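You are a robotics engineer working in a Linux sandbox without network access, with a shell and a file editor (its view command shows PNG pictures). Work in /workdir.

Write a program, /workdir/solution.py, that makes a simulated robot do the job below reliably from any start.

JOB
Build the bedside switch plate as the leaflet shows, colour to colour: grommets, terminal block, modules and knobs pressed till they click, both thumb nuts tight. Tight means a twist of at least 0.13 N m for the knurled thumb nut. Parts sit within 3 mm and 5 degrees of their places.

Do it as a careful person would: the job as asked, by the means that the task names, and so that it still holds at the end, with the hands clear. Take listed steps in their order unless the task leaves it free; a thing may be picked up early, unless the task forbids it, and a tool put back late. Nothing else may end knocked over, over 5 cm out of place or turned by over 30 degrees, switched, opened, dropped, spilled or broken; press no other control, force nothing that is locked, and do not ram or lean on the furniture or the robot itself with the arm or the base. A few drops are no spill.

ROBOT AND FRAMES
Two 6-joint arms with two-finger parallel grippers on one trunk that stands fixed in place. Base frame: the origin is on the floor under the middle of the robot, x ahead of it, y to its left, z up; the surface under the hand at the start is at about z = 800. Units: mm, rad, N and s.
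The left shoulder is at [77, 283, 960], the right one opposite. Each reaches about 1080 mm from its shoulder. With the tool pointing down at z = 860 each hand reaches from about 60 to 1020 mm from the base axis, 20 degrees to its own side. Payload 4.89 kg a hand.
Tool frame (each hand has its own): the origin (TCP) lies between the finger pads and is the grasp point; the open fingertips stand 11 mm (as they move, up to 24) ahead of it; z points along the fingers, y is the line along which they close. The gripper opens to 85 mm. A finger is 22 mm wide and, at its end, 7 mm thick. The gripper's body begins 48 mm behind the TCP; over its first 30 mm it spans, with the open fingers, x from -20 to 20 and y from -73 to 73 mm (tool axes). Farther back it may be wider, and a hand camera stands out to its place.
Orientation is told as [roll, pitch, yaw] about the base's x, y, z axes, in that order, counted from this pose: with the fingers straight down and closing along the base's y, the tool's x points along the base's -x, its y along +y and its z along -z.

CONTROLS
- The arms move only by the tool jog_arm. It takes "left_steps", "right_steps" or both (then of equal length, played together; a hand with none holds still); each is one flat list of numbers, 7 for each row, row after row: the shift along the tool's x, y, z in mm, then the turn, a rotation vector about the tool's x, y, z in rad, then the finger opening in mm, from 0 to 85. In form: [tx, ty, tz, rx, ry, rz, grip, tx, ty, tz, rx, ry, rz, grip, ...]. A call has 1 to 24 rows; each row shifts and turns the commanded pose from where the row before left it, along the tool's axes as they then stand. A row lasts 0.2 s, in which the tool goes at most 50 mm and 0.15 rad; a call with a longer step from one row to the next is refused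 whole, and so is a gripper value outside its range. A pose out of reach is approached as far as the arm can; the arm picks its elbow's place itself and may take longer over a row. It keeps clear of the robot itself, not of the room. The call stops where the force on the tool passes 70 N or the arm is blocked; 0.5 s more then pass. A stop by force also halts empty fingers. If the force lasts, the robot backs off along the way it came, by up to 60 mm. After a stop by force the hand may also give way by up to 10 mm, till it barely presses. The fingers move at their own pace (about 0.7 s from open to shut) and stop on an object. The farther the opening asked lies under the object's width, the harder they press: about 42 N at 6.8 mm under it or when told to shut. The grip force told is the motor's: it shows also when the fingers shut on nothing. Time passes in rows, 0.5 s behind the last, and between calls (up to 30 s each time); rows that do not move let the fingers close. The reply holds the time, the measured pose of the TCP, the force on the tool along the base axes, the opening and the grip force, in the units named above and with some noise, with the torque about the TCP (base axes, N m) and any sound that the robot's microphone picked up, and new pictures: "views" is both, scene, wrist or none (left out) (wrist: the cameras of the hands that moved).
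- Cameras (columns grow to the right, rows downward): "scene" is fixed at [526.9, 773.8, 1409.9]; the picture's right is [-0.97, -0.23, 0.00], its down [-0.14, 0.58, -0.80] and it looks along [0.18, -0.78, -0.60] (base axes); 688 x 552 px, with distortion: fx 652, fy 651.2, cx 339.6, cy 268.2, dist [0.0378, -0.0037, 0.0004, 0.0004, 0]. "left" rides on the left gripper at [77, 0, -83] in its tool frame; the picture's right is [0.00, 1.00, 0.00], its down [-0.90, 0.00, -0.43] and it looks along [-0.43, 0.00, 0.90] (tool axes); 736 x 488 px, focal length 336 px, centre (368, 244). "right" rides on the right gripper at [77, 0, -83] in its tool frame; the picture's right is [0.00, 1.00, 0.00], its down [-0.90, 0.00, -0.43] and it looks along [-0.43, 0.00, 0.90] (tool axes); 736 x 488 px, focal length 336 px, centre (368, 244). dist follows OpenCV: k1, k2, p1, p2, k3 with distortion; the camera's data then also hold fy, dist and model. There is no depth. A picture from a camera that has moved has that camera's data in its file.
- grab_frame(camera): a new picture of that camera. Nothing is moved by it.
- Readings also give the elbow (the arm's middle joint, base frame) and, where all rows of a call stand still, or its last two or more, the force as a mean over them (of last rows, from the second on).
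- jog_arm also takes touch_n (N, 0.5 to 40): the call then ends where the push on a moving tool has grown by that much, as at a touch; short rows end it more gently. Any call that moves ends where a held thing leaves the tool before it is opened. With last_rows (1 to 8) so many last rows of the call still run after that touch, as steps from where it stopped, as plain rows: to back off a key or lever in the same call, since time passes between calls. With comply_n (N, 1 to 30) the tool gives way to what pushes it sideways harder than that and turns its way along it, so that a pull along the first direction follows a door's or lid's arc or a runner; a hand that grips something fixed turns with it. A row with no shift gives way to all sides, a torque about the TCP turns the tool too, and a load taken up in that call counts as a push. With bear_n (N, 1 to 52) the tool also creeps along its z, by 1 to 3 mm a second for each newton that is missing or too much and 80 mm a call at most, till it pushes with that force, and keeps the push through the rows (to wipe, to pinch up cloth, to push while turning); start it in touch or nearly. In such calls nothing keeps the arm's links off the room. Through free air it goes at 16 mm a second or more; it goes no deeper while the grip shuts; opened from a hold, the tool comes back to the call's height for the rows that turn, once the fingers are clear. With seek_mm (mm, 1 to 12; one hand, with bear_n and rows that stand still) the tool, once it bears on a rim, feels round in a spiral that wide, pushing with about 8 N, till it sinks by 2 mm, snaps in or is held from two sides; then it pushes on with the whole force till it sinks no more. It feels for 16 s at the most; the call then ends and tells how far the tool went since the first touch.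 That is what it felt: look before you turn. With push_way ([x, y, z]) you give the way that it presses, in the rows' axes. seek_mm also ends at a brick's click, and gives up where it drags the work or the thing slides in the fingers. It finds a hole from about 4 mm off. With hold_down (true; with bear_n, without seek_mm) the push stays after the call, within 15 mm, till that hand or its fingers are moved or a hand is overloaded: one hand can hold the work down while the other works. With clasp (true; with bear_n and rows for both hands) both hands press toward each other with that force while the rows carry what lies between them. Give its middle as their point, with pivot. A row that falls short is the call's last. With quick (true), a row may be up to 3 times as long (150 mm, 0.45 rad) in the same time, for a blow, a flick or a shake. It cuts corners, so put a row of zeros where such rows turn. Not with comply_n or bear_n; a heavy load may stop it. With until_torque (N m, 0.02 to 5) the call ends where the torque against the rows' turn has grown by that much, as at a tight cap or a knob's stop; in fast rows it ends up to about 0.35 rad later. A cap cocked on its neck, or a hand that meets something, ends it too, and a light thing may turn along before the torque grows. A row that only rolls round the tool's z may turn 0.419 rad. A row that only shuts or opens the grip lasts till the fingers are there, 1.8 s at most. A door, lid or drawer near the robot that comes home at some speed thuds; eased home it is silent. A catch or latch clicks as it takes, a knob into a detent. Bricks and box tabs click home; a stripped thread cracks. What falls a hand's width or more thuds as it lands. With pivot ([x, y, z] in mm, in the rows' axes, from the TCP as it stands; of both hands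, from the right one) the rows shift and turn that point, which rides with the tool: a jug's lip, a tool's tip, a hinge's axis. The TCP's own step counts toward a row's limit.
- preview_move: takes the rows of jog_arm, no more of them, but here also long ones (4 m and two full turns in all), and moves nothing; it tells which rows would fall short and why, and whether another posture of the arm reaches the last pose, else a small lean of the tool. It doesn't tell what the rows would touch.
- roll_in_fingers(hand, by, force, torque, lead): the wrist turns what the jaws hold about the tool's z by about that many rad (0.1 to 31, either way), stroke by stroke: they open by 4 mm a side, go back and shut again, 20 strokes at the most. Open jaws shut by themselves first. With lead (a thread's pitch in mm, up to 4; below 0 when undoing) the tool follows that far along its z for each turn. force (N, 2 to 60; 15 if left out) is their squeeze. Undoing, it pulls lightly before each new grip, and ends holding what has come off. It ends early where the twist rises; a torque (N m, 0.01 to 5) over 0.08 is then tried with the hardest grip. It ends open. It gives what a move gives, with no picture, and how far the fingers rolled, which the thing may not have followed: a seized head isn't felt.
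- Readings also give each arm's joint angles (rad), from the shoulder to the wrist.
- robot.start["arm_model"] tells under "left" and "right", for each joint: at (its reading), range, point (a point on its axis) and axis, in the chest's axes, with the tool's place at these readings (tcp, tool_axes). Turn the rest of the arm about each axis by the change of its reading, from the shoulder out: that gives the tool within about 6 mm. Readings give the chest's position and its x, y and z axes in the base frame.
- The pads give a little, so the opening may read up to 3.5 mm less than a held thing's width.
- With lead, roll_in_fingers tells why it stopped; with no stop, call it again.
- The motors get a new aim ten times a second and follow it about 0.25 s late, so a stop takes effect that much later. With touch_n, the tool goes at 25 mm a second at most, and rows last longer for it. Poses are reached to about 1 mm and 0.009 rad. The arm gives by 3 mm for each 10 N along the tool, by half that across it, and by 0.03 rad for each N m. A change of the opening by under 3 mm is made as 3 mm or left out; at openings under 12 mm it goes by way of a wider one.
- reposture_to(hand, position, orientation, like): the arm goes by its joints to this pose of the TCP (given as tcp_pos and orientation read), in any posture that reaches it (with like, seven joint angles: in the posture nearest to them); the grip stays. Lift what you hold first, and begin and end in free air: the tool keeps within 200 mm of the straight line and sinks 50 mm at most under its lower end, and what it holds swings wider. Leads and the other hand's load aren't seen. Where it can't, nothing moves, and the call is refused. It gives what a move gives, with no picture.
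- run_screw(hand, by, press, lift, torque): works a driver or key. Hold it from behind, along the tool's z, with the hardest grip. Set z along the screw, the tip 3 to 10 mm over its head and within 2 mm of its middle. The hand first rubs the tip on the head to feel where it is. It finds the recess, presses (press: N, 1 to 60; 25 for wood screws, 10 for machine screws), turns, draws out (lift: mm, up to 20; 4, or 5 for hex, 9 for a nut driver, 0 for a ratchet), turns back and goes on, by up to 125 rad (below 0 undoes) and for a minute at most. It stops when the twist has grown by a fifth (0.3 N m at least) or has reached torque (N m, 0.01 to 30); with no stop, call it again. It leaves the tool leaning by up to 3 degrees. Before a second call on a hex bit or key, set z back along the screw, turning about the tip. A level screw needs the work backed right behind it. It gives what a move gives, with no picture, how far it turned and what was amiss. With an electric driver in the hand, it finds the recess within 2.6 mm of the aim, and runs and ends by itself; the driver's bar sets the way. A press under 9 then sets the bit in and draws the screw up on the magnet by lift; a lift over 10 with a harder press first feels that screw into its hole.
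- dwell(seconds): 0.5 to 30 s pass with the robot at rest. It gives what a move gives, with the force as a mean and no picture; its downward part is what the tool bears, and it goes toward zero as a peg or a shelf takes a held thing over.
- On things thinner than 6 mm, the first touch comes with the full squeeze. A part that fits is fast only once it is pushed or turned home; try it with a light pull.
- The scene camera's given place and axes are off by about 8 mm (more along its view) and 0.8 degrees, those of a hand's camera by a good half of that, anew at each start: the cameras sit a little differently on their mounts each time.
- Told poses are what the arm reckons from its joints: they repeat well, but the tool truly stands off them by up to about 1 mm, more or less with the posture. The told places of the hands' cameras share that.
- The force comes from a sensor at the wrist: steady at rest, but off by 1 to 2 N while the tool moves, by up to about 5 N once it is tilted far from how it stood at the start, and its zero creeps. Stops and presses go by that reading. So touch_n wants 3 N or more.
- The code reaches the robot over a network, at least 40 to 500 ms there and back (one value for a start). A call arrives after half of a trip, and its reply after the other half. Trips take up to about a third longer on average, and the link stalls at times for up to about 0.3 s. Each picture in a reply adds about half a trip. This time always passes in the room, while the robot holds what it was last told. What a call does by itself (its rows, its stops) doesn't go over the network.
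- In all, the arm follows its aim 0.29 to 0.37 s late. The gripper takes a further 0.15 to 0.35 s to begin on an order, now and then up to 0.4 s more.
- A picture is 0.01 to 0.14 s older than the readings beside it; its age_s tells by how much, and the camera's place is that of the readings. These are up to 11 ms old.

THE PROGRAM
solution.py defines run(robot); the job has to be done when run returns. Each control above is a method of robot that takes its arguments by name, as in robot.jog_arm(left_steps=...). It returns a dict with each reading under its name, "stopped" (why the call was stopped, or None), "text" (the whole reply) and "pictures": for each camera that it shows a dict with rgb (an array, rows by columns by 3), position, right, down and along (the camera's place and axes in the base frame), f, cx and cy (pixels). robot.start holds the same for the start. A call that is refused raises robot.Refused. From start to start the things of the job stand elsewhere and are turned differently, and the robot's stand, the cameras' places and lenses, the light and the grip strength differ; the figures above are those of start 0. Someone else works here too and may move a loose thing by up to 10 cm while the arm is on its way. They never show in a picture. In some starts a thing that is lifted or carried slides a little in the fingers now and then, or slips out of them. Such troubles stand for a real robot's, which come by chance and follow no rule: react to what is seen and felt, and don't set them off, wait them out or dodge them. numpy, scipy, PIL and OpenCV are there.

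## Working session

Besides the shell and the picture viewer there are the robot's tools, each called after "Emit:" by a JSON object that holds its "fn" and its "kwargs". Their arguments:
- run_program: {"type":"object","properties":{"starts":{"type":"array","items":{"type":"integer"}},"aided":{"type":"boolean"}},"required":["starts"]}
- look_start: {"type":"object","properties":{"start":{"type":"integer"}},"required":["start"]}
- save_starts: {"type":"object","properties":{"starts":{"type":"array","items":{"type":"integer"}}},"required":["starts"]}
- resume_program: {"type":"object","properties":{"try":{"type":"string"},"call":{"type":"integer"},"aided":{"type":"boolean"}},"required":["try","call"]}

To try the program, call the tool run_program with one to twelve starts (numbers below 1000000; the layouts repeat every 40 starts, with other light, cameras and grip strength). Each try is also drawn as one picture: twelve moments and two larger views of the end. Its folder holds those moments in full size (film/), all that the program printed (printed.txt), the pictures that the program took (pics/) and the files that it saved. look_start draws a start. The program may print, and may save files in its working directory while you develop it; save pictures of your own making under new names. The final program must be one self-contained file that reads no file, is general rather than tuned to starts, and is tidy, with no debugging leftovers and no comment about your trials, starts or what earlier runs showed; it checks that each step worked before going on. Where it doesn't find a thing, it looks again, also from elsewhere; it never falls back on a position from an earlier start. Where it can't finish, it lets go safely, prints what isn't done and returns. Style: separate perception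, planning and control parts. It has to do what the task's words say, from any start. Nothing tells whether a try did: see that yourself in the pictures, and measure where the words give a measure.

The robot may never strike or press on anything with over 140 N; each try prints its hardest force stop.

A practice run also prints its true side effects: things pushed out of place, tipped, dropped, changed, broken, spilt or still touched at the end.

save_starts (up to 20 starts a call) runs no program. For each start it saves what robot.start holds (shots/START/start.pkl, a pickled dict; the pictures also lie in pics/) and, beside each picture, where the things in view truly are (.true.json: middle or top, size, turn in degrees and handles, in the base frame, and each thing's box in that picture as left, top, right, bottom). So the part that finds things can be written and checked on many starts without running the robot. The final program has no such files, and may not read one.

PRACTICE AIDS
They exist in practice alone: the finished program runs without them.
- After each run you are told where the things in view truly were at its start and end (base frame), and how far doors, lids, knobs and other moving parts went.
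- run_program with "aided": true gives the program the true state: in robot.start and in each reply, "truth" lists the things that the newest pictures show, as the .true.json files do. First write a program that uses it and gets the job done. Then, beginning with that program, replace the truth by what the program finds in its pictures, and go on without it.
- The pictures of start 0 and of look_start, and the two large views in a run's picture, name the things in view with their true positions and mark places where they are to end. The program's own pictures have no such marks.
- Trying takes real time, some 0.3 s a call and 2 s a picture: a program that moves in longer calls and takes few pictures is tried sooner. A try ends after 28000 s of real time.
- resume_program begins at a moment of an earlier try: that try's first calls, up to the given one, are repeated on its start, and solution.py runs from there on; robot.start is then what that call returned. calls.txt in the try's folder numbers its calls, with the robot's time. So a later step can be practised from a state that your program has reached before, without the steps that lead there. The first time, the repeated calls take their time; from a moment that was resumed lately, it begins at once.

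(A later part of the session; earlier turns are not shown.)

```bash
cd /workdir; ls; ls dev; wc -l src/*; cat src/10_geom.py src/20_kit.py
```

```text
cases
dev
out.txt
pics
runs
shots
solution.py
src
start0
tab.py
tab.txt
tab2.py
ba.py
base.py
bench.py
bench.sh
build.sh
cal005.pkl
cases.py
dims.py
e1.py
e2.py
e3.py
e4.py
e5.py
e6.py
e7.py
e8.py
e9.py
ed.py
footer.py
grips.py
h.py
h2.py
hand.py
hook.py
inject.py
ins.py
kin.py
layouts.py
ld.py
lib.py
log.py
mk.sh
mont.py
old
ortho.py
out.sh
pic.py
s016.pkl
seated.py
show.sh
src_020
t1.py
t10.py
t11.py
t12.py
t13.py
t14.py
t15.py
t2.py
t20.py
t23.py
t24.py
t3.py
t4.py
t5.py
t6.py
t7.py
t8.py
t9.py
tr.py
why.py
  206 src/10_geom.py
  164 src/20_kit.py
  215 src/30_perception.py
  374 src/35_scene.py
  441 src/40_planning.py
  121 src/50_control.py
  425 src/60_job.py
 1946 total
"""Builds the bedside switch plate with a two-armed robot.

Parts of this file: geometry, the kit, perception, planning, control and the job.
Units are mm, rad and N; poses are in the robot's base frame unless said otherwise.
"""
import functools
import itertools
import math

import cv2
import numpy as np
from scipy import fft, ndimage
from scipy.spatial.transform import Rotation


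# ======================================================================================
# Geometry
# ======================================================================================

def vec(*values):
    return np.array(values, float)


EX, EY, UP = np.eye(3)
SIDES = (1, -1)
TOOL_DOWN = np.diag([-1.0, 1.0, -1.0])


def norm(v):
    return float(np.linalg.norm(v))


def unit(v):
    return v / (np.linalg.norm(v, axis=-1, keepdims=True) + 1e-12)


def turn(rotation_vector):
    return Rotation.from_rotvec(rotation_vector).as_matrix()


def turn_vector(matrix):
    return Rotation.from_matrix(matrix).as_rotvec()


def angle_between(a, b):
    return math.acos(min(1.0, max(-1.0, float(a @ b))))


def turn_onto(a, b):
    """The least turn that takes the unit vector a to b."""
    return turn(unit(np.cross(a, b)) * angle_between(a, b))


def axes_from(z, x):
    """Right-handed axes with the given z and with x as near as can be to the given x."""
    z = unit(z)
    x = unit(x - z * (x @ z))
    return np.column_stack([x, np.cross(z, x), z])


class Pose:
    """A rigid placement: R holds the axes as columns, p is the origin."""

    def __init__(self, R=None, p=(0, 0, 0)):
        self.R = np.eye(3) if R is None else R
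        self.p = np.array(p, float)

    def __matmul__(self, other):
        return Pose(self.R @ other.R, self.R @ other.p + self.p)

    def inverse(self):
        return Pose(self.R.T, -self.R.T @ self.p)

    def place(self, points):
        return np.asarray(points, float) @ self.R.T + self.p

    def local(self, points):
        return (np.asarray(points, float) - self.p) @ self.R

    def shifted(self, shift):
        return Pose(self.R, self.p + shift)

    def turned(self, rotation_vector, about):
        R = turn(rotation_vector)
        return Pose(R @ self.R, R @ (self.p - about) + about)

    def toward(self, other, share):
        return Pose(turn(turn_vector(other.R @ self.R.T) * share) @ self.R, self.p + (other.p - self.p) * share)

    def angle_to(self, other):
        return math.acos(min(1.0, max(-1.0, (np.sum(self.R * other.R) - 1) / 2)))

    @property
    def z(self):
        return self.R[:, 2]


class Solids:
    """Boxes and cylinders, stacked so that many points are tested against them at once."""

    def __init__(self, axes=(), middles=(), halves=(), rounds=()):
        self.axes = np.reshape(axes, (-1, 3, 3))
        self.middles = np.reshape(middles, (-1, 3))
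        self.halves = np.reshape(halves, (-1, 3))
        self.rounds = np.array(rounds, bool)

    def __add__(self, other):
        return Solids(*map(np.concatenate, zip(self._arrays(), other._arrays())))

    def _arrays(self):
        return self.axes, self.middles, self.halves, self.rounds

    def _local(self, points):
        return (points[None] - self.middles[:, None]) @ self.axes

    def at(self, pose):
        return Solids(pose.R @ self.axes, pose.place(self.middles), self.halves, self.rounds)

    def grown(self, margin):
        return Solids(self.axes, self.middles, self.halves + margin, self.rounds)

    def _chosen(self, keep):
        return Solids(*(array[keep] for array in self._arrays()))

    def near(self, point, radius):
        return self._chosen(self._distances(point[None])[:, 0] < radius)

    def over(self, height):
        """Those that reach higher than this."""
        return self._chosen(self.middles[:, 2] + (np.abs(self.axes[:, 2]) * self.halves).sum(1) > height)

    def _distances(self, points):
        local = self._local(points)
        over = np.abs(local) - self.halves[:, None]
        radial = np.hypot(local[self.rounds, :, 0], local[self.rounds, :, 1])
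        over[self.rounds, :, 0] = radial - self.halves[self.rounds, :1]
        over[self.rounds, :, 1] = -np.inf
        return np.linalg.norm(np.maximum(over, 0), axis=2) + np.minimum(over.max(2), 0)

    def distance(self, points):
        """Each point's distance from the nearest solid; below zero inside one."""
        return self._distances(points).min(0, initial=np.inf)

    def top(self, points):
        """The height of the highest of these upright solids over or under each point."""
        tops = np.zeros(points.shape[:-1])
        for axes, middle, half in zip(self.axes, self.middles, self.halves):
            covers = (np.abs((points - middle) @ axes[:, :2]) < half[:2]).all(-1)
            tops = np.maximum(tops, covers * (middle[2] + half[2]))
        return tops

    def corners(self):
        """For each solid, points whose hull it is."""
        box = vec(*itertools.product(SIDES, repeat=3))
        prism = vec(*((math.cos(a), math.sin(a), z) for a in np.arange(16) * math.pi / 8 for z in SIDES))
        return [middle + ((prism if is_round else box) * half) @ axes.T
                for axes, middle, half, is_round in zip(*self._arrays())]

    def hide(self, points, eye):
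        """Which points have a solid between them and the eye."""
        start = self._local(points)
        ray = unit(self._local(eye[None]) - start) + 1e-9
        low, high = (-self.halves[:, None] - start) / ray, (self.halves[:, None] - start) / ray
        enter, leave = np.minimum(low, high).max(2), np.maximum(low, high).min(2)
        flat_start, flat_ray = start[self.rounds, :, :2], ray[self.rounds, :, :2]
        a, b = (flat_ray ** 2).sum(2), (flat_start * flat_ray).sum(2)
        c = (flat_start ** 2).sum(2) - self.halves[self.rounds, :1] ** 2
        root = np.sqrt(np.maximum(b * b - a * c, 0))
        enter[self.rounds] = np.maximum(enter[self.rounds], (-b - root) / a)
        leave[self.rounds] = np.minimum(leave[self.rounds], (-b + root) / a)
        length = np.linalg.norm(eye - points, axis=1)
        return (np.minimum(leave, length) - np.maximum(enter, 0) > 0.3).any(0)


def span(x, y, z):
    """The box that spans these three ranges."""
    ranges = np.array([x, y, z], float)
    return Solids(np.eye(3), ranges.mean(1), np.abs(np.diff(ranges)) / 2, [False])


def slab(size_x, size_y, z, x=0, y=0):
    return span((x - size_x / 2, x + size_x / 2), (y - size_y / 2, y + size_y / 2), z)


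def drum(diameter, z, x=0, y=0):
    box = slab(diameter, diameter, z, x, y)
    return Solids(box.axes, box.middles, box.halves, [True])


def joined(solids):
    return sum(solids, Solids())


def rectangle(size_x, size_y, z, x=0, y=0):
    """The sides of a level rectangle, as pairs of end points."""
    corners = vec(x, y, z) + vec((1, 1, 0), (-1, 1, 0), (-1, -1, 0), (1, -1, 0)) * (size_x / 2, size_y / 2, 0)
    return list(zip(corners, np.roll(corners, 1, 0)))


def circle(diameter, z, x=0, y=0):
    """A level circle, as short tangents given by their end points."""
    count = max(10, round(1.5 * diameter))
    angles = np.arange(count) * 2 * math.pi / count
    outward = np.column_stack([np.cos(angles), np.sin(angles), 0 * angles])
    points, along = vec(x, y, z) + outward * diameter / 2, np.cross(UP, outward) * 0.1
    return list(zip(points - along, points + along))


# ======================================================================================
# The kit
# ======================================================================================

class Shape:
    """What a thing looks like: solids with sharp edges, smooth ones, and lines drawn on them."""

    def __init__(self, solids, lines=(), smooth=Solids(), spacing=2.0):
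        self.sharp, self.solids, self.spacing = solids, solids + smooth, spacing
        self.low = (self.solids.middles - self.solids.halves).min(0)
        self.high = (self.solids.middles + self.solids.halves).max(0)
        self.middle = (self.low + self.high) / 2
        self.radius = norm(self.high - self.middle)
        lines = list(lines)
        for (x, y, z), (a, b, c), is_round in zip(solids.middles, solids.halves, solids.rounds):
            if is_round:
                lines += circle(2 * a, z - c, x, y) + circle(2 * a, z + c, x, y)
            else:
                bottom, top = rectangle(2 * a, 2 * b, z - c, x, y), rectangle(2 * a, 2 * b, z + c, x, y)
                lines += bottom + top + [(below[0], above[0]) for below, above in zip(bottom, top)]
        self.points, self.tangents = self._sampled(lines)

    def _sampled(self, lines):
        points, tangents = [np.zeros((0, 3))], [np.zeros((0, 3))]
        for a, b in lines:
            count = max(1, int(norm(b - a) / self.spacing))
            points.append(a + np.outer((np.arange(count) + 0.5) / count, b - a))
            tangents.append(np.tile(unit(b - a), (count, 1)))
        return np.vstack(points), np.vstack(tangents)

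    def edges(self, eye):
        """Points and tangents of the edges that the shape does not itself hide from this eye."""
        flanks = []
        for middle, half in zip(self.sharp.middles[self.sharp.rounds], self.sharp.halves[self.sharp.rounds]):
            toward = (eye - middle) * (1, 1, 0)
            if norm(toward) > 1.5 * half[0]:
                for sign in (-1, 1):
                    flank = middle + turn(UP * sign * math.acos(half[0] / norm(toward))) @ unit(toward) * half[0]
                    flanks.append((flank - UP * half[2], flank + UP * half[2]))
        points, tangents = self._sampled(flanks)
        points, tangents = np.vstack([self.points, points]), np.vstack([self.tangents, tangents])
        shown = ~self.solids.hide(points, eye)
        return points[shown], tangents[shown]


class Kind:
    """A kind of part. Its frame has its origin under its middle and lies as the box's when fitted."""

    def __init__(self, name, colour, shape, waist, sunk, entry, rest=0, clicks=False,
                 host=None, body=None, marks=(), hole=None, keyed=False, web=None):
        self.name, self.colour, self.shape = name, colour, shape
        self.waist = waist                      # the solid that the fingers take
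        self.web = web                          # the bar between two windows, which they can take instead
        self.sunk = sunk                        # the height that the fingers leave free to fit it
        self.entry = entry                      # how far over its seat it meets what takes it
        self.rest = rest                        # how far over its seat it rests till it is made fast
        self.clicks = clicks
        self.host = host                        # the loosely fitted part that sets where it goes
        self.body = body or shape.solids        # the solids that have its colour
        self.marks = marks                      # (point, colour) on its top face
        self.hole = hole                        # the height of the end opposite a blind hole
        self.keyed = keyed                      # whether a half turn about z matters
        self.round = bool(waist.rounds[0])
        self.long = shape.radius > 60
        self.corners = np.vstack(shape.solids.corners())

    def alike(self, a, b):
        """The angle between two sets of axes, for all that can be seen of the part."""
        if self.round:
            return angle_between(a[:, 2], b[:, 2])
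        turns = [np.eye(3)] if self.keyed else [np.eye(3), np.diag([-1, -1, 1])]
        return math.acos(min(1, max(max(np.trace(a.T @ b @ half) - 1 for half in turns) / 2, -1)))

    def faces(self):
        """The part's own directions that point up when it rests on level ground."""
        return [UP, EX, -UP] if self.round else [UP, EX, EY, -UP]

    def nearest_face(self, up):
        faces = [UP, -UP, unit(up * (1, 1, 0) + 1e-6 * EX)] if self.round else [*np.eye(3), *-np.eye(3)]
        return max(faces, key=lambda face: face @ up)


# Heights in the back box's frame, whose origin is the middle of its floor; x points to the stripe.
TABLE, BOARD, BASE, RIM, PLATE_TOP, STUD_TOP = -33.0, -21.0, -3.0, 25.0, 49.0, 58.0
STUD_Y, WEB = 68, 7
BOX_HEIGHT = 800 - TABLE
SLOTS = {"white": 42, "red": 14, "blue": -14, "black": -42}

STRIPE = slab(16, 200, (BASE, BASE), x=44.1)
STUDS = joined(drum(4.7, (RIM, STUD_TOP), y=STUD_Y * side) for side in SIDES)
STEEL = slab(56, 160, (BASE, RIM))
CLEATS = joined(span((x * a, x * b), (y * c, y * d), (BOARD, BOARD + 9))
                for x in SIDES for y in SIDES for a, b, c, d in ((56, 67, 76, 117), (26, 56, 106, 117)))
BACK_BOX = Shape(
    joined([slab(110, 210, (BOARD, BASE)), slab(51, 155, (BASE, 0)), STUDS]
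           + [span((25 * side, 28 * side), (-80, 80), (BASE, RIM)) for side in SIDES]
           + [span((-28, 28), (77 * side, 80 * side), (BASE, RIM)) for side in SIDES]
           + [span((-9, 9), (61 * side, 77 * side), (RIM - 3, RIM)) for side in SIDES]
           + [drum(20, (0, 3.5), y=40 * side) for side in SIDES]),
    lines=rectangle(16, 200, BASE, x=44.1) + circle(16, 3.5, y=40) + circle(16, 3.5, y=-40), spacing=4.0)
WORK_BOARD = Shape(slab(280, 720, (TABLE, BOARD), x=10), spacing=10.0)
TABLE_TOP = slab(3000, 3000, (TABLE - 50, TABLE))


def windows(size_x, size_y, z):
    holes = circle(6.3, z, y=STUD_Y) + circle(6.3, z, y=-STUD_Y)
    return holes + [side for y in SLOTS.values() for side in rectangle(size_x, size_y, z, y=y)]


def module_kind(name, colour, top=Solids(), lines=()):
    body = slab(26, 19.2, (0, 15.2)) + slab(33.8, 23.7, (15.2, 26.8)) + slab(22.8, 18.6, (26.8, 31.4))
    return Kind(name, colour, Shape(body + top, lines), slab(34, 24, (15, 27)), sunk=17.5, entry=15, rest=4,
                clicks=True, host=FRAME, body=body)


def knob_kind(colour):
    side = drum(22, (0, 14.6))
    shape = Shape(side, circle(7, 0), drum(19, (14.6, 16)))
    return Kind(colour + " knob", colour, shape, side, sunk=3.5, entry=11, rest=6.5, clicks=True, host=PLATE, hole=16)


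GROMMET = Kind(
    "grommet", "black",
    Shape(drum(18.9, (4.8, 14.3)), circle(16.7, 16) + circle(5.5, 16) + circle(11, 0) + circle(5.5, 0),
          drum(11, (0, 2.4)) + drum(14, (2.4, 4.8)) + drum(16.7, (14.3, 16))),
    drum(19, (4.8, 14.3)), sunk=7.5, entry=5, rest=1, clicks=True)
BLOCK = Kind(
    "terminal block", "green",
    Shape(slab(14, 30, (0, 14.8)), [line for y in (-9, 0, 9) for line in circle(5, 14.8, y=y)]),
    slab(14, 30, (0, 15)), sunk=5.5, entry=7, rest=2, clicks=True,
    marks=[((0, y, 15), "brass") for y in (-9, 0, 9)])
FRAME = Kind(
    "grid frame", "white",
    Shape(slab(45.8, 150, (0, 8)),
          windows(27, 21.1, 8) + windows(27, 21.1, 0)
          + [line for y in SLOTS.values() for side in SIDES for line in rectangle(5, 22, 8, 20 * side, y)[1::2]],
          spacing=3.0),
    slab(46, 150, (0, 8)), sunk=1.5, entry=33, keyed=True, web=slab(27, WEB, (2, 8)),
    body=joined([slab(46, 22, (0, 8), y=64 * side) for side in SIDES] + [slab(46, 7, (4, 8), y=y) for y in (-28, 0, 28)]
                + [slab(4, 106, (4, 8), x=15.5 * side) for side in SIDES]),
    marks=[((20 * side, SLOTS[colour] + y, 8), colour) for colour in ("red", "blue") for side in SIDES for y in (-5, 5)])
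PLATE = Kind(
    "faceplate", "brass",
    Shape(slab(56, 160, (0, 23.6)), windows(24.5, 21, 23.6) + rectangle(50, 154, 0), spacing=3.0),
    slab(56, 160, (0, 23)), sunk=7, entry=21, web=slab(24.5, WEB, (19.6, 23.6)))
NUT = Kind(
    "thumb nut", "brass",
    Shape(drum(18.9, (0, 11.4)), circle(5.5, 0), drum(13, (11.4, 12.9)) + drum(6, (12.9, 14))),
    drum(19, (0, 11.4)), sunk=3.5, entry=9, rest=5, hole=14)
SHAFT = drum(5.7, (31.4, 43.2))
PORTS = [line for side in SIDES for line in rectangle(5.4, 12.6, 31.4, x=4.7 * side)]
MODULES = [module_kind("rocker switch", "white"), module_kind("red dimmer", "red", SHAFT),
           module_kind("blue dimmer", "blue", SHAFT), module_kind("charger", "black", lines=PORTS)]
KNOBS = [knob_kind("red"), knob_kind("blue")]

# The leaflet's steps, in order: what goes where in the box's frame.
LEAFLET = ([(GROMMET, vec(0, 40 * side, 0)) for side in SIDES]
           + [(BLOCK, vec(0, 0, 0)), (FRAME, vec(0, 0, RIM))]
           + [(kind, vec(0, SLOTS[kind.colour], 18)) for kind in MODULES]
           + [(PLATE, vec(0, 0, RIM))]
           + [(NUT, vec(0, STUD_Y * side, PLATE_TOP)) for side in SIDES]
           + [(kind, vec(0, SLOTS[kind.colour], 51)) for kind in KNOBS])
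```

```bash
cd /workdir; cat src/30_perception.py
```

```text
# ======================================================================================
# Perception
# ======================================================================================

CAMERA = Pose(axes_from(vec(-0.43, 0, 0.903), EY), (76.8, 0, -83))     # in the tool frame

# A finger as boxes: half its width, its thickness, and from where to where behind its tip.
FINGER = ((11, 7.5, 38, 0), (12, 12.5, 24, 18), (12, 18, 45, 23), (19.5, 33, 95, 38))


def tip_length(opening):
    """How far the fingertips stand ahead of the TCP; the fingers swing on links."""
    return math.sqrt(57.1 ** 2 - (opening / 2 - 4.9) ** 2) - 33.0


def gripper_solids(opening):
    tip, inner = tip_length(opening), opening / 2
    fingers = [span((-half, half), (side * inner, side * (inner + thick)), (tip - back, tip - front))
               for side in SIDES for half, thick, back, front in FINGER]
    return joined(fingers) + slab(76, 90, (-150, -62))


def ramp(values, zero, one):
    return np.clip((values - zero) / (one - zero), 0, 1)


def fill_hull(image, pixels, value):
    corners = np.round((np.clip(pixels, -5000, 5000) - 0.5) * 8).astype(np.int32)
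    cv2.fillConvexPoly(image, cv2.convexHull(corners), value, shift=3)


class Mount:
    """How a hand camera truly sits, seen from where it is told to be, and its colour cast."""

    def __init__(self):
        self.error = Pose()
        self.cast = np.zeros(2)


class View:
    """One picture from a hand camera."""

    def __init__(self, picture, mount, opening):
        self.told = Pose(axes_from(vec(*picture["along"]), vec(*picture["right"])), picture["position"])
        self.mount, self.tool = mount, self.told @ CAMERA.inverse()
        self.focal, self.centre = picture["f"], vec(picture["cx"], picture["cy"])
        self.rgb = np.array(picture["rgb"], np.uint8)
        self.size = vec(*self.rgb.shape[1::-1])
        self.colours = None
        self.gripper = gripper_solids(opening).grown(1.5).at(self.tool)
        tone = cv2.GaussianBlur(16 * np.sqrt(self.rgb.astype(np.float32) + 4), (0, 0), 0.7)
        dx, dy = (cv2.Scharr(tone, -1, *order, scale=1 / 32) for order in ((1, 0), (0, 1)))
        self.slopes = np.dstack([(dx * dx).mean(2), (dx * dy).mean(2), (dy * dy).mean(2)])
        self.grain = max(0.6, 4 * float(np.median(self.slopes[::4, ::4, 0] + self.slopes[::4, ::4, 2])))

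    @property
    def camera(self):
        return self.told @ self.mount.error

    def project(self, points):
        local = self.camera.local(points)
        return local[..., :2] / np.maximum(local[..., 2:], 1) * self.focal + self.centre

    def rays(self, pixels):
        flat = (np.asarray(pixels, float) - self.centre) / self.focal
        return unit(np.concatenate([flat, np.ones_like(flat[..., :1])], -1) @ self.camera.R.T)

    def shows(self, points, others):
        pixels = self.project(points)
        inside = ((pixels > 3) & (pixels < self.size - 4)).all(1)
        return inside & ~(others + self.gripper).hide(points, self.camera.p)

    def read(self, image, pixels):
        """The image's values at a two-dimensional array of pixel places."""
        if not pixels.size:
            return np.zeros(pixels.shape[:2] + image.shape[2:])
        places = (pixels - 0.5).astype(np.float32)
        return cv2.remap(image, places, None, cv2.INTER_LINEAR, borderMode=cv2.BORDER_REPLICATE)

    def paint(self, image, solids, value):
        for corners in solids.corners():
            if (self.camera.local(corners)[:, 2] > 1).any():
                fill_hull(image, self.project(corners), value)
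        return image

    def shades(self):
        """Per pixel, on a log scale: brightness, red against green, and blue against green."""
        level = np.log(cv2.GaussianBlur(self.rgb.astype(np.float32), (0, 0), 1.0) + 6)
        return np.dstack([level.mean(2), level[..., ::2] - level[..., 1:2] - np.float32(self.mount.cast)])

    def sort_colours(self, covered):
        """Notes for each colour of the kit how much each pixel has it; covered hides the ground."""
        shades = self.shades()
        light, red, blue = cv2.split(shades)
        warmth = red - blue
        bare = self.paint((np.hypot(red, blue) < 0.33).astype(np.uint8), covered + self.gripper, 0)[::6, ::6]
        nearest = tuple(ndimage.distance_transform_edt(bare == 0, return_distances=False, return_indices=True))
        width = int(np.clip(130 / 6 * self.focal / max(self.camera.p[2] - 800, 1), 15, 61)) | 1

        def over_ground(image, scale, offset):
            coarse = cv2.convertScaleAbs(cv2.blur(image, (5, 5))[::6, ::6][nearest] + offset, alpha=scale)
            ground = cv2.medianBlur(coarse, width).astype(np.float32) / scale - offset
            return image - cv2.resize(ground, image.shape[::-1])

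        lighter, warmer = over_ground(light, 45, 0), over_ground(cv2.blur(warmth, (3, 3)), 200, 0.5)
        tests = {
            "red": [ramp(red, 0.5, 0.75)],
            "blue": [ramp(blue - red, 0.25, 0.5)],
            "green": [ramp(-red, 0.05, 0.2), ramp(-blue, 0.2, 0.4)],
            "brass": [ramp(-blue, 0.3, 0.5), ramp(red, -0.1, 0.05), ramp(red, 0.6, 0.45)],
            "black": [ramp(-lighter, 0.42, 0.7), ramp(np.hypot(red, blue), 0.4, 0.25)],
            "white": [ramp(warmth, 0.02, 0.06), ramp(warmth, 0.26, 0.2), ramp(lighter, -0.65, -0.45),
                      ramp(np.abs(red + blue), 0.25, 0.15),
                      ramp(np.abs(warmer) / 0.045 + np.maximum(lighter, 0) / 0.25, 0.6, 1.4)],
        }
        self.colours = {name: (255 * np.min(ramps, 0)).astype(np.uint8) for name, ramps in tests.items()}

    def edge_power(self, pixels, normals):
        """The squared slope across the edges with these normals, and how edge-like it is (0 to 1)."""
        slopes = self.read(self.slopes, pixels)
        x, y = normals[:, :1], normals[:, 1:]
        across = np.maximum(slopes[..., 0] * x * x + 2 * slopes[..., 1] * x * y + slopes[..., 2] * y * y, 0)
        along = np.maximum(slopes[..., 0] + slopes[..., 2] - across, 0)
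        return across, across / (across + 4 * along + self.grain)


class Trace:
    """A shape's edges in one view, each with the picture's edges that lie near it."""

    def __init__(self, view, shape, pose, others):
        self.view = view
        points, tangents = shape.edges(pose.local(view.camera.p))
        points, tangents = pose.place(points), tangents @ pose.R.T
        shown = view.shows(points, others)
        self.points = points[shown]
        self.pixels = view.project(self.points)
        along = unit(view.project(self.points + 0.1 * tangents[shown]) - self.pixels)
        self.normals = np.column_stack([-along[:, 1], along[:, 0]])

    def peaks(self, reach, shift=0):
        """Offsets along the normals and strengths of the picture's edges within reach."""
        steps = np.arange(-math.ceil(reach) - 1, math.ceil(reach) + 2)
        places = (self.pixels + shift)[:, None] + self.normals[:, None] * steps[:, None]
        power, strength = self.view.edge_power(places, self.normals)
        level = np.log(power + 1e-3)
        before, here, after = level[:, :-2], level[:, 1:-1], level[:, 2:]
        is_peak = (here > before) & (here >= after)
        fraction = np.where(is_peak, (after - before) / (4 * here - 2 * before - 2 * after + 1e-6), 0)
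        return steps[1:-1] + fraction + (self.normals * shift).sum(1)[:, None], strength[:, 1:-1] * is_peak

    def best_shift(self, reach):
        """The shift in the picture, within reach, that lays the most edges on edges."""
        steps = np.arange(-reach, reach + 0.1, 1.0)
        shifts = np.stack(np.meshgrid(steps, steps), -1).reshape(-1, 2)
        strength = self.view.edge_power(self.pixels[:, None] + shifts, self.normals)[1]
        return shifts[strength.sum(0).argmax()]

    def sensitivity(self, about):
        """Pixels along each normal for a shift and a turn of the shape, and of the camera."""
        camera = self.view.camera
        local = camera.local(self.points)
        inward = -(self.normals * local[:, :2]).sum(1) / local[:, 2]
        seen = np.column_stack([self.normals, inward]) * self.view.focal / local[:, 2:]
        world = seen @ camera.R.T
        return np.hstack([world, np.cross(self.points - about, world), -seen, -np.cross(local, seen)])

    def support(self):
        offsets, strengths = self.peaks(2)
        return (strengths * np.exp(-0.5 * (offsets / 0.9) ** 2)).max(1)


def belief(shift, tilt, axes=np.eye(3), pivot=np.zeros(3)):
    """The weight of a guess at a pose, from its spreads in mm and rad along and about the axes.

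    The spreads hold for the pivot, which is given from the shape's middle.
    """
    both = np.kron(np.eye(2), axes)
    both[3:, :3] = np.cross(pivot, axes.T).T
    return both @ np.diag(1 / np.hstack([np.ones(3) * shift, np.ones(3) * tilt]) ** 2) @ both.T


def fit(shape, guess, weight, views, others, reaches=(5, 3, 2), search=0, mount=None, start=None):
    """Moves a shape from a guess till its edges lie on those in the views.

    With search, each view is first matched by a shift of up to so many pixels.
    With mount, that camera's error is solved for as well.
    """
    pose, anchor = start or guess, guess.place(shape.middle)
    size = 12 if mount else 6
    prior = np.zeros((12, 12))
    prior[:6, :6], prior[6:, 6:] = weight, belief(5, 0.01)
    prior = prior[:size, :size]
    for reach in reaches:
        about = pose.place(shape.middle)
        traces = [trace for trace in (Trace(view, shape, pose, others) for view in views) if len(trace.points) > 5]
        if not traces:
            break
        shifts = [trace.best_shift(search) if search else np.zeros(2) for trace in traces]
        offsets, strengths = map(np.vstack, zip(*(trace.peaks(reach, shift) for trace, shift in zip(traces, shifts))))
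        rows = np.vstack([trace.sensitivity(about) for trace in traces])[:, :size]
        expected = np.hstack([trace.normals @ shift for trace, shift in zip(traces, shifts)])
        strayed = np.hstack([about - anchor, turn_vector(pose.R @ guess.R.T)]
                            + ([mount.error.p, turn_vector(mount.error.R)] if mount else []))
        for spread in np.geomspace(0.6 * reach, max(0.25 * reach, 0.6), 5):
            pull = strengths * np.exp(-0.5 * ((offsets - expected[:, None]) / spread) ** 2)
            share = pull / (pull.sum(1, keepdims=True) + 0.15)
            step = np.linalg.solve(rows.T @ (rows * share.sum(1)[:, None]) + prior,
                                   rows.T @ (share * offsets).sum(1) - prior @ strayed)
            expected = rows @ step
        pose, search = pose.turned(step[3:6], about).shifted(step[:3]), 0
        if mount:
            mount.error = mount.error @ Pose(turn(step[9:]), step[6:9])
    return pose
```

```bash
cd /workdir; cat src/35_scene.py
```

```text
def support(shape, pose, views, others):
    """The share of the shape's visible edges that the views show where the pose puts them."""
    shown = np.hstack([Trace(view, shape, pose, others).support() for view in views])
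    return float(shown.sum() / max(len(shown), 15))


def spot_box(view):
    """The back box's rough pose from its blue stripe, and how well its edges bear that out."""
    _, red, blue = cv2.split(view.shades())
    grid = np.stack(np.meshgrid(np.arange(400, 1150, 2.0), np.arange(-450, 450, 2.0), [BOX_HEIGHT + BASE]), -1)[:, :, 0]
    blueness = view.read(np.clip(blue - red, -0.2, 0.6), view.project(grid))
    stripes = cv2.blur(blueness, (6, 96)) - cv2.blur(blueness, (22, 124))
    peaks = stripes == ndimage.maximum_filter(stripes, 31)
    found = []
    for place in grid[peaks][np.argsort(-stripes[peaks])[:3]]:
        guess = Pose(None, place - STRIPE.middles[0])
        pose = fit(BACK_BOX, guess, belief((15, 15, 8), (0.02, 0.02, 0.04)), [view], Solids(), (4, 3, 2), search=25)
        ray = pose.p - view.camera.p
        level = pose.p + ray * (BOX_HEIGHT - pose.p[2]) / ray[2]
        found.append((support(BACK_BOX, pose, [view], Solids()), Pose(axes_from(UP, pose.R[:, 0]), level)))
    return max(found, key=lambda pair: pair[0])


def calibrate(mount, views, guess):
    """Solves for a camera's mount and colour cast and the box's pose. Returns the last and its support."""
    found = []
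    for depth in (-9, 0, 9):
        pose, mount.error = guess, Pose(None, UP * depth)
        for search in (40, 8):
            pose = fit(BACK_BOX, guess, belief((12, 12, 1), (0.003, 0.003, 0.03)), views, Solids(), (4, 4, 3, 2),
                       search, mount, pose)
        found.append((support(BACK_BOX, pose, views, Solids()), pose, mount.error))
    share, pose, mount.error = max(found, key=lambda trial: trial[0])
    grey = pose.place(list(itertools.product(range(-115, 135, 8), range(-345, 345, 8), [BOARD])))
    mount.cast = np.zeros(2)
    mount.cast = np.median(np.vstack([
        view.read(view.shades(), view.project(grey[view.shows(grey, BACK_BOX.solids.grown(12).at(pose))])[None])[0]
        for view in views]), 0)[1:]
    return share, pose


def track(shape, expected, tight, loose, views, others):
    """A shape's pose and support: as expected within the tight belief, unless it clearly lies elsewhere."""
    kept = fit(shape, expected, tight, views, others, (4, 3, 2, 2))
    moved = fit(shape, expected, loose, views, others, (7, 5, 3, 2), search=16)
    kept_share, moved_share = (support(shape, pose, views, others) for pose in (kept, moved))
    return (moved, moved_share) if moved_share > kept_share + 0.08 else (kept, kept_share)


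def in_hand(shape, expected, view, others):
    """A held part's pose: as it was taken, unless it has clearly sunk or swung between the fingers."""
    axes, pivot = view.tool.R, view.tool.place(UP * 15) - expected.place(shape.middle)
    return track(shape, expected, belief((0.5, 0.2, 0.08), (0.002, 0.004, 0.002), axes, pivot),
                 belief((0.08, 0.2, 3), (0.002, 0.002 * shape.radius, 0.002), axes, pivot), [view], others)[0]


class Patch:
    """A view's evidence for a colour (-1 to 1), on a grid that faces the camera through a point."""

    def __init__(self, view, evidence, centre, radius, cell):
        self.cell, self.distance = cell, norm(centre - view.camera.p)
        self.frame = Pose(axes_from(centre - view.camera.p, view.camera.R[:, 0]), centre)
        self.half = math.ceil(radius / cell)
        steps = np.arange(-self.half, self.half + 1) * cell
        points = self.frame.place(np.stack([*np.meshgrid(steps, steps), np.zeros((len(steps),) * 2)], -1))
        pixels = view.project(points)
        self.values = view.read(evidence, pixels) * ((pixels > 0) & (pixels < view.size)).all(2)

    def cells(self, points):
        local = self.frame.local(points)
        return local[..., :2] * (self.distance / self.cell) / (self.distance + local[..., 2:])

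    def silhouettes(self, hulls):
        """One image for each pose; hulls holds, for each solid, its corners in all the poses."""
        images = np.zeros((len(hulls[0]), *self.values.shape), np.float32)
        for corners in hulls:
            for image, pixels in zip(images, self.cells(corners) + self.half + 0.5):
                fill_hull(image, pixels, 1)
        return images

    def cover(self, hulls, places):
        """The evidence that each pose's silhouette covers when it is shifted to each place."""
        size = (fft.next_fast_len(2 * self.half + 1, True),) * 2
        sums = fft.irfft2(fft.rfft2(self.silhouettes(hulls), size).conj() * fft.rfft2(self.values, size), size)
        columns, rows = np.round(self.cells(places)).astype(int).T % size[0]
        return sums[:, rows, columns] * self.cell ** 2


def attitudes(kind):
    """Sets of axes to try for a loose part: one for each face to rest on and, if small, two that lean."""
    groups = [[up] for up in kind.faces()]
    for polars in [] if kind.long else ((22.5, 45, 67.5), (112.5, 135, 157.5)):
        groups.append([])
        for polar in np.radians(polars):
            count = 1 if kind.round else 2 * round(3.5 * math.sin(polar))
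            groups[-1] += [turn(UP * math.pi * i / count) @ turn(EY * polar) @ UP for i in range(count)]
    if not kind.round and not kind.long:
        groups.append([turn(UP * math.pi * i / 8) @ EX for i in (1, 2, 3, 5, 6, 7)])
    step = min(0.3, 5 / kind.shape.radius)

    def headings(up):
        whole = 2 * math.pi if abs(up[2]) < 1 or kind.keyed else step if kind.round else math.pi
        level = axes_from(up, vec(0.6, 0.8, 0.01)).T
        return [turn(UP * yaw) @ level for yaw in np.linspace(0, whole, math.ceil(whole / step), endpoint=False)]

    return [np.array([R for up in ups for R in headings(up)]) for ups in groups]


class Sighting:
    """A loose part where it was last seen."""

    def __init__(self, kind, pose, score=0.0, edges=0.0, fill=0.0):
        self.kind, self.pose, self.score, self.edges, self.fill = kind, pose, score, edges, fill

    @property
    def middle(self):
        return self.pose.place(self.kind.shape.middle)

    @property
    def sure(self):
        return self.edges > 0.25 and self.fill > 0.35 and self.score > 0.58

    def solids(self):
        return self.kind.shape.solids.at(self.pose)

    def bounds(self):
        corners = self.pose.place(self.kind.corners)
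        return span(*zip(corners.min(0), corners.max(0)))


def darkness(view, pose):
    """On a log scale, how much darker the view is at the pose's origin than all round it."""
    spokes = np.array([turn(UP * math.pi * i / 6) @ EX for i in range(12)])
    inner, outer = view.read(view.rgb, view.project(pose.place([1.2 * spokes, 6.3 * spokes]))).max(2) + 6.0
    return math.log(np.percentile(outer, 20) / np.median(inner))


def best_of(sightings):
    return max(sightings, key=lambda sighting: sighting.score, default=None)


class Finder:
    """Looks for one kind of part in some views, passing over the colour that known solids explain."""

    def __init__(self, scene, kind, views, explained):
        self.scene, self.kind, self.views = scene, kind, views
        self.others = scene.solids()
        self.evidence = {}
        for view in views:
            evidence = view.colours[kind.colour] / np.float32(127.5) - 1
            self.evidence[view] = view.paint(evidence, explained.grown(1.5) + view.gripper, 0)

    def likely_places(self):
        """Places over the ground that have the colour in most of the views, the best first."""
        points = self.scene.ground + UP * min(11, self.kind.shape.high[2])
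        total, seen = np.zeros(points.shape[:2]), np.full(points.shape[:2], 0.01)
        for view in self.views:
            pixels = view.project(points)
            value = view.read(self.evidence[view], pixels) * ((pixels > 0) & (pixels < view.size)).all(2)
            total += np.maximum(value, 0)
            seen += value != 0
        radius = self.kind.shape.radius / self.scene.CELL
        density = ndimage.gaussian_filter(total / np.maximum(seen, 1), 0.4 * radius)
        peaks = (density == ndimage.maximum_filter(density, int(radius) | 1)) & (density > 0.15)
        return points[peaks][np.argsort(-density[peaks])]

    def best_views(self, place):
        around = place + 0.6 * self.kind.shape.radius * vec(EX, -EX, EY, -EY, UP * 0.1)
        ranked = sorted(((view.shows(around, self.others).mean(), view) for view in self.views),
                        key=lambda pair: norm(pair[1].camera.p - place) / (pair[0] + 0.01) ** 2)
        return [view for share, view in ranked[:3] if share > 0.5]

    def scan(self, place, views):
        """For each way to lie, the unlike poses near a place whose silhouettes best cover the colour."""
        kind, middle = self.kind, self.kind.shape.middle
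        cell, stray = (2.5, 55) if kind.long else (1.3, 12)
        steps = np.arange(-stray, stray + 0.1, max(cell, 1.5))
        places = place + vec(*itertools.product(steps, steps, np.arange(-6, 13, 3)))
        heights = (places[:, 2] - self.scene.fixed().top(places)).astype(np.float32)
        patches = [Patch(view, self.evidence[view], place, kind.shape.radius + stray, cell) for view in views]
        kept = []
        for group in attitudes(kind):
            found = []
            for turns in np.array_split(group, math.ceil(len(group) / 40)):
                turned = [(corners - middle) @ turns.transpose(0, 2, 1) + place for corners in kind.body.corners()]
                resting = -((kind.corners - middle) @ turns[:, 2].T).min(0).astype(np.float32)
                cover = sum(patch.cover(turned, places) for patch in patches)
                cover -= 0.15 * kind.shape.radius * np.minimum(np.abs(heights - resting[:, None]), 6)
                found += [(row.max(), Pose(R, places[row.argmax()] - R @ middle)) for R, row in zip(turns, cover)]
            unlike = []
            for cover, pose in sorted(found, key=lambda pair: -pair[0]):
                if len(unlike) < 4 - kind.long and all(kind.alike(pose.R, other.R) > 0.55 for _, other in unlike):
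                    unlike.append((cover, pose))
            kept += unlike
        best = max(cover for cover, _ in kept)
        return [pose for cover, pose in kept if cover > (0.8 if kind.long else 0.6) * best]

    def mark_agreement(self, pose, views):
        """How well the views show the part's marks and its hole on the ends that should have them."""
        kind, votes = self.kind, []
        others = self.others + kind.shape.solids.at(pose)
        for view in views:
            facing = float(unit(view.camera.p - pose.p) @ pose.z)
            for point, colour in kind.marks:
                point = pose.place([point])
                if facing > 0.3 and view.shows(point, others)[0]:
                    votes.append(view.read(view.colours[colour], view.project(point)[None])[0, 0] / 127.5 - 1)
            if kind.hole and abs(facing) > 0.35:
                ends = kind.hole - vec(0, 1.3, 2.6) if facing > 0 else vec(0, 1.3, 2.6)
                hollow = max(darkness(view, pose.shifted(pose.z * end)) for end in ends)
                hollow = ramp(hollow, 0.12, 0.45)
                votes.append(facing ** 2 * (-3 * hollow if facing > 0 else 4 * hollow - 3))
        return float(np.sum(votes) / max(len(votes), 2))

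    def judged(self, pose, views, bonus):
        kind, fills, spills = self.kind, [], []
        for view in views:
            patch = Patch(view, self.evidence[view], pose.place(kind.shape.middle), 1.1 * kind.shape.radius + 5, 1.0)
            inside = patch.silhouettes([corners[None] for corners in kind.body.at(pose).corners()])[0] > 0
            rim = ndimage.binary_dilation(inside, iterations=4) & ~inside
            fills.append(patch.values[inside])
            spills.append(patch.values[rim])
        fill, spill = (np.maximum(values, 0).sum() / max(np.count_nonzero(values), 0.5 * len(values), 1)
                       for values in map(np.hstack, (fills, spills)))
        edges = support(kind.shape, pose, views, self.others)
        score = edges + 0.5 * (fill - spill) + 0.1 * self.mark_agreement(pose, views) + bonus
        score += 0.05 * (pose.z[2] > 0.95)
        return Sighting(kind, pose, score, edges, fill)

    def refined(self, pose, views):
        """The better of a free fit from this pose and one that rests flat."""
        shape = self.kind.shape
        reaches = (6, 4, 3, 2) if self.kind.long else (4, 3, 2)
        free = fit(shape, pose, belief(4, 0.3), views, self.others, reaches)
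        found = [self.judged(free, views, 0)]
        flat = self.scene.settled(self.kind, free)
        if self.kind.alike(flat.R, free.R) < 0.45 and abs(flat.place(shape.middle)[2] - found[0].middle[2]) < 7:
            flat = fit(shape, flat, belief((4, 4, 0.5), (0.004, 0.004, 0.3)), views, self.others, (3, 2, 2))
            found.append(self.judged(flat, views, 0.04))
        return best_of(found)

    def readings(self, place, guesses=()):
        """Readings of what lies at a place: the likeliest poses, refined, and the best of them turned round."""
        views, shape = self.best_views(place), self.kind.shape
        if not views:
            return []
        rough = [fit(shape, pose, belief(3, 0.1), views, self.others, (4, 3), search=3) for pose in self.scan(place, views)]
        rough.sort(key=lambda pose: -self.judged(pose, views, 0).score)
        found = [self.refined(pose, views) for pose in [*rough[:4], *guesses]]
        if found:
            best = best_of(found)
            for axis in best.pose.R.T[:1 if self.kind.round else 3]:
                found.append(self.refined(best.pose.turned(axis * math.pi, best.middle), views))
        return found


class Scene:
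    """What is known of the work place: the board, the box, the parts in it and the loose ones."""

    CELL = 3.0

    def __init__(self, box):
        self.box, self.board = box, box
        self.fitted, self.loose = [], []
        self.ground = None

    def built(self, without=None):
        return joined(kind.shape.solids.at(self.box @ Pose(None, seat))
                      for kind, seat in self.fitted if kind is not without)

    def fixed(self):
        return BACK_BOX.solids.at(self.box) + self.built() + (WORK_BOARD.solids + CLEATS + TABLE_TOP).at(self.board)

    def holder(self, kind, views, hiding):
        """Follows the box, which may have slid, in these views; returns the frame of this kind's seats."""
        box, _ = track(BACK_BOX, self.box, belief((1, 1, 0.3), (0.002, 0.002, 0.006)),
                       belief((8, 8, 2), (0.01, 0.01, 0.03)), views, self.built() + hiding)
        level = Pose(axes_from(self.box.z, box.R[:, 0]), (*box.p[:2], self.box.p[2]))
        self.box, self.board = level, level @ self.box.inverse() @ self.board
        if not kind.host:
            return box
        seat = Pose(None, dict(self.fitted)[kind.host])
        others = BACK_BOX.solids.at(box) + self.built(kind.host) + hiding
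        host = fit(kind.host.shape, box @ seat, belief((1, 1, 0.2), (0.001, 0.001, 0.01)), views, others, (4, 3, 2))
        return host @ seat.inverse()

    def seated(self, kind, seat, views):
        """The part in or just over its place as these views show it, in the box's frame; or None."""
        shape = kind.shape
        box = self.holder(kind, views, shape.solids.at(self.box @ Pose(None, seat)).grown(2))
        self.survey(views)
        finder, found = Finder(self, kind, views, Solids()), []
        for height in np.arange(0, kind.entry + 1, 3):
            pose = fit(shape, box @ Pose(None, seat + UP * height), belief((1, 1, 2), (0.03, 0.03, 0.02)), views, finder.others)
            sighting = finder.judged(pose, views, 0)
            sighting.pose = box.inverse() @ pose
            x, y, z = sighting.pose.p - seat
            shown = sighting.edges > (0.55 if kind.long else 0.35) and sighting.fill > 0.4
            if shown and math.hypot(x, y) < 2.8 and z > -2 and sighting.pose.z[2] > 0.97:
                found.append(sighting)
        return max(found, key=lambda sighting: sighting.edges, default=None)

    def nearest(self, kind, place):
        found = [sighting for sighting in self.loose if sighting.kind is kind]
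        return min(found, key=lambda sighting: norm(sighting.middle - place), default=None)

    def solids(self):
        return self.fixed() + joined(sighting.solids() for sighting in self.loose)

    def settled(self, kind, pose):
        """The nearest pose in which a part rests flat on the ground under it."""
        R = turn_onto(pose.R @ kind.nearest_face(pose.R[2]), UP) @ pose.R
        middle = pose.place(kind.shape.middle)
        middle[2] = self.fixed().top(middle[None])[0] - ((kind.corners - kind.shape.middle) @ R[2]).min()
        return Pose(R, middle - R @ kind.shape.middle)

    def over_box(self, point, margin=0):
        return (np.abs(self.box.local(point)[:2]) < BACK_BOX.high[:2] + margin).all()

    def coloured(self, colour, strictly=False):
        """The known things that have this colour and, unless strictly, those that may show it in places."""
        own = {"blue": STRIPE, "white": STEEL + CLEATS, "black": STEEL, "brass": BACK_BOX.solids + CLEATS}
        solids = Solids() if strictly else own.get(colour, Solids()).at(self.box)
        things = [(kind, self.box @ Pose(None, seat)) for kind, seat in self.fitted]
        for kind, pose in things + [(sighting.kind, sighting.pose) for sighting in self.loose]:
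            in_places = ((kind.long and colour == "black") or (kind is FRAME and colour != "brass")
                         or (kind is BLOCK and colour == "brass"))
            if colour == kind.colour or (in_places and not strictly):
                solids += kind.shape.solids.at(pose)
        return solids

    def missing(self):
        """The kinds of which a part is neither fitted nor seen, the large ones first."""
        kinds = [kind for kind, _ in LEAFLET]
        for kind in [kind for kind, _ in self.fitted] + [sighting.kind for sighting in self.loose]:
            kinds.remove(kind)
        return sorted(kinds, key=lambda kind: -kind.shape.radius)

    def survey(self, views):
        """Maps the ground on which parts may lie, and sorts the views' colours."""
        grid = np.meshgrid(np.arange(-400, 156, self.CELL), np.arange(-500, 480, self.CELL), [0])
        self.ground = self.board.place(np.stack(grid, -1)[:, :, 0])
        self.ground[..., 2] = self.fixed().top(self.ground)
        for view in views:
            if view.colours is None:
                view.sort_colours(BACK_BOX.solids.at(self.box).grown(3) + CLEATS.at(self.board))

    def update(self, views, doubted=None):
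        """Checks the loose parts that these views show, and looks in them for the missing ones."""
        self.survey(views)
        for sighting in list(self.loose):
            self.loose.remove(sighting)
            kind = sighting.kind
            finder = Finder(self, kind, views, self.coloured(kind.colour, self.over_box(sighting.middle)))
            showing = finder.best_views(sighting.middle)
            if sighting is doubted:
                sighting = best_of(finder.readings(sighting.middle, [sighting.pose]))
            elif len(showing) > 1:
                sighting = finder.refined(sighting.pose, showing)
            if sighting and sighting.sure:
                self.loose.append(sighting)
        for kind in self.missing():
            self.discover(kind, views)

    def discover(self, kind, views, on_box=False):
        """Looks for one more part of a kind: on the ground, or else in and on the box."""
        self.survey(views)
        finder = Finder(self, kind, views, self.coloured(kind.colour, on_box))
        places = [place for place in finder.likely_places() if not on_box or self.over_box(place)]
        best = best_of([sighting for place in places[:5] for sighting in finder.readings(place)])
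        if best and best.sure:
            self.loose.append(best)
```

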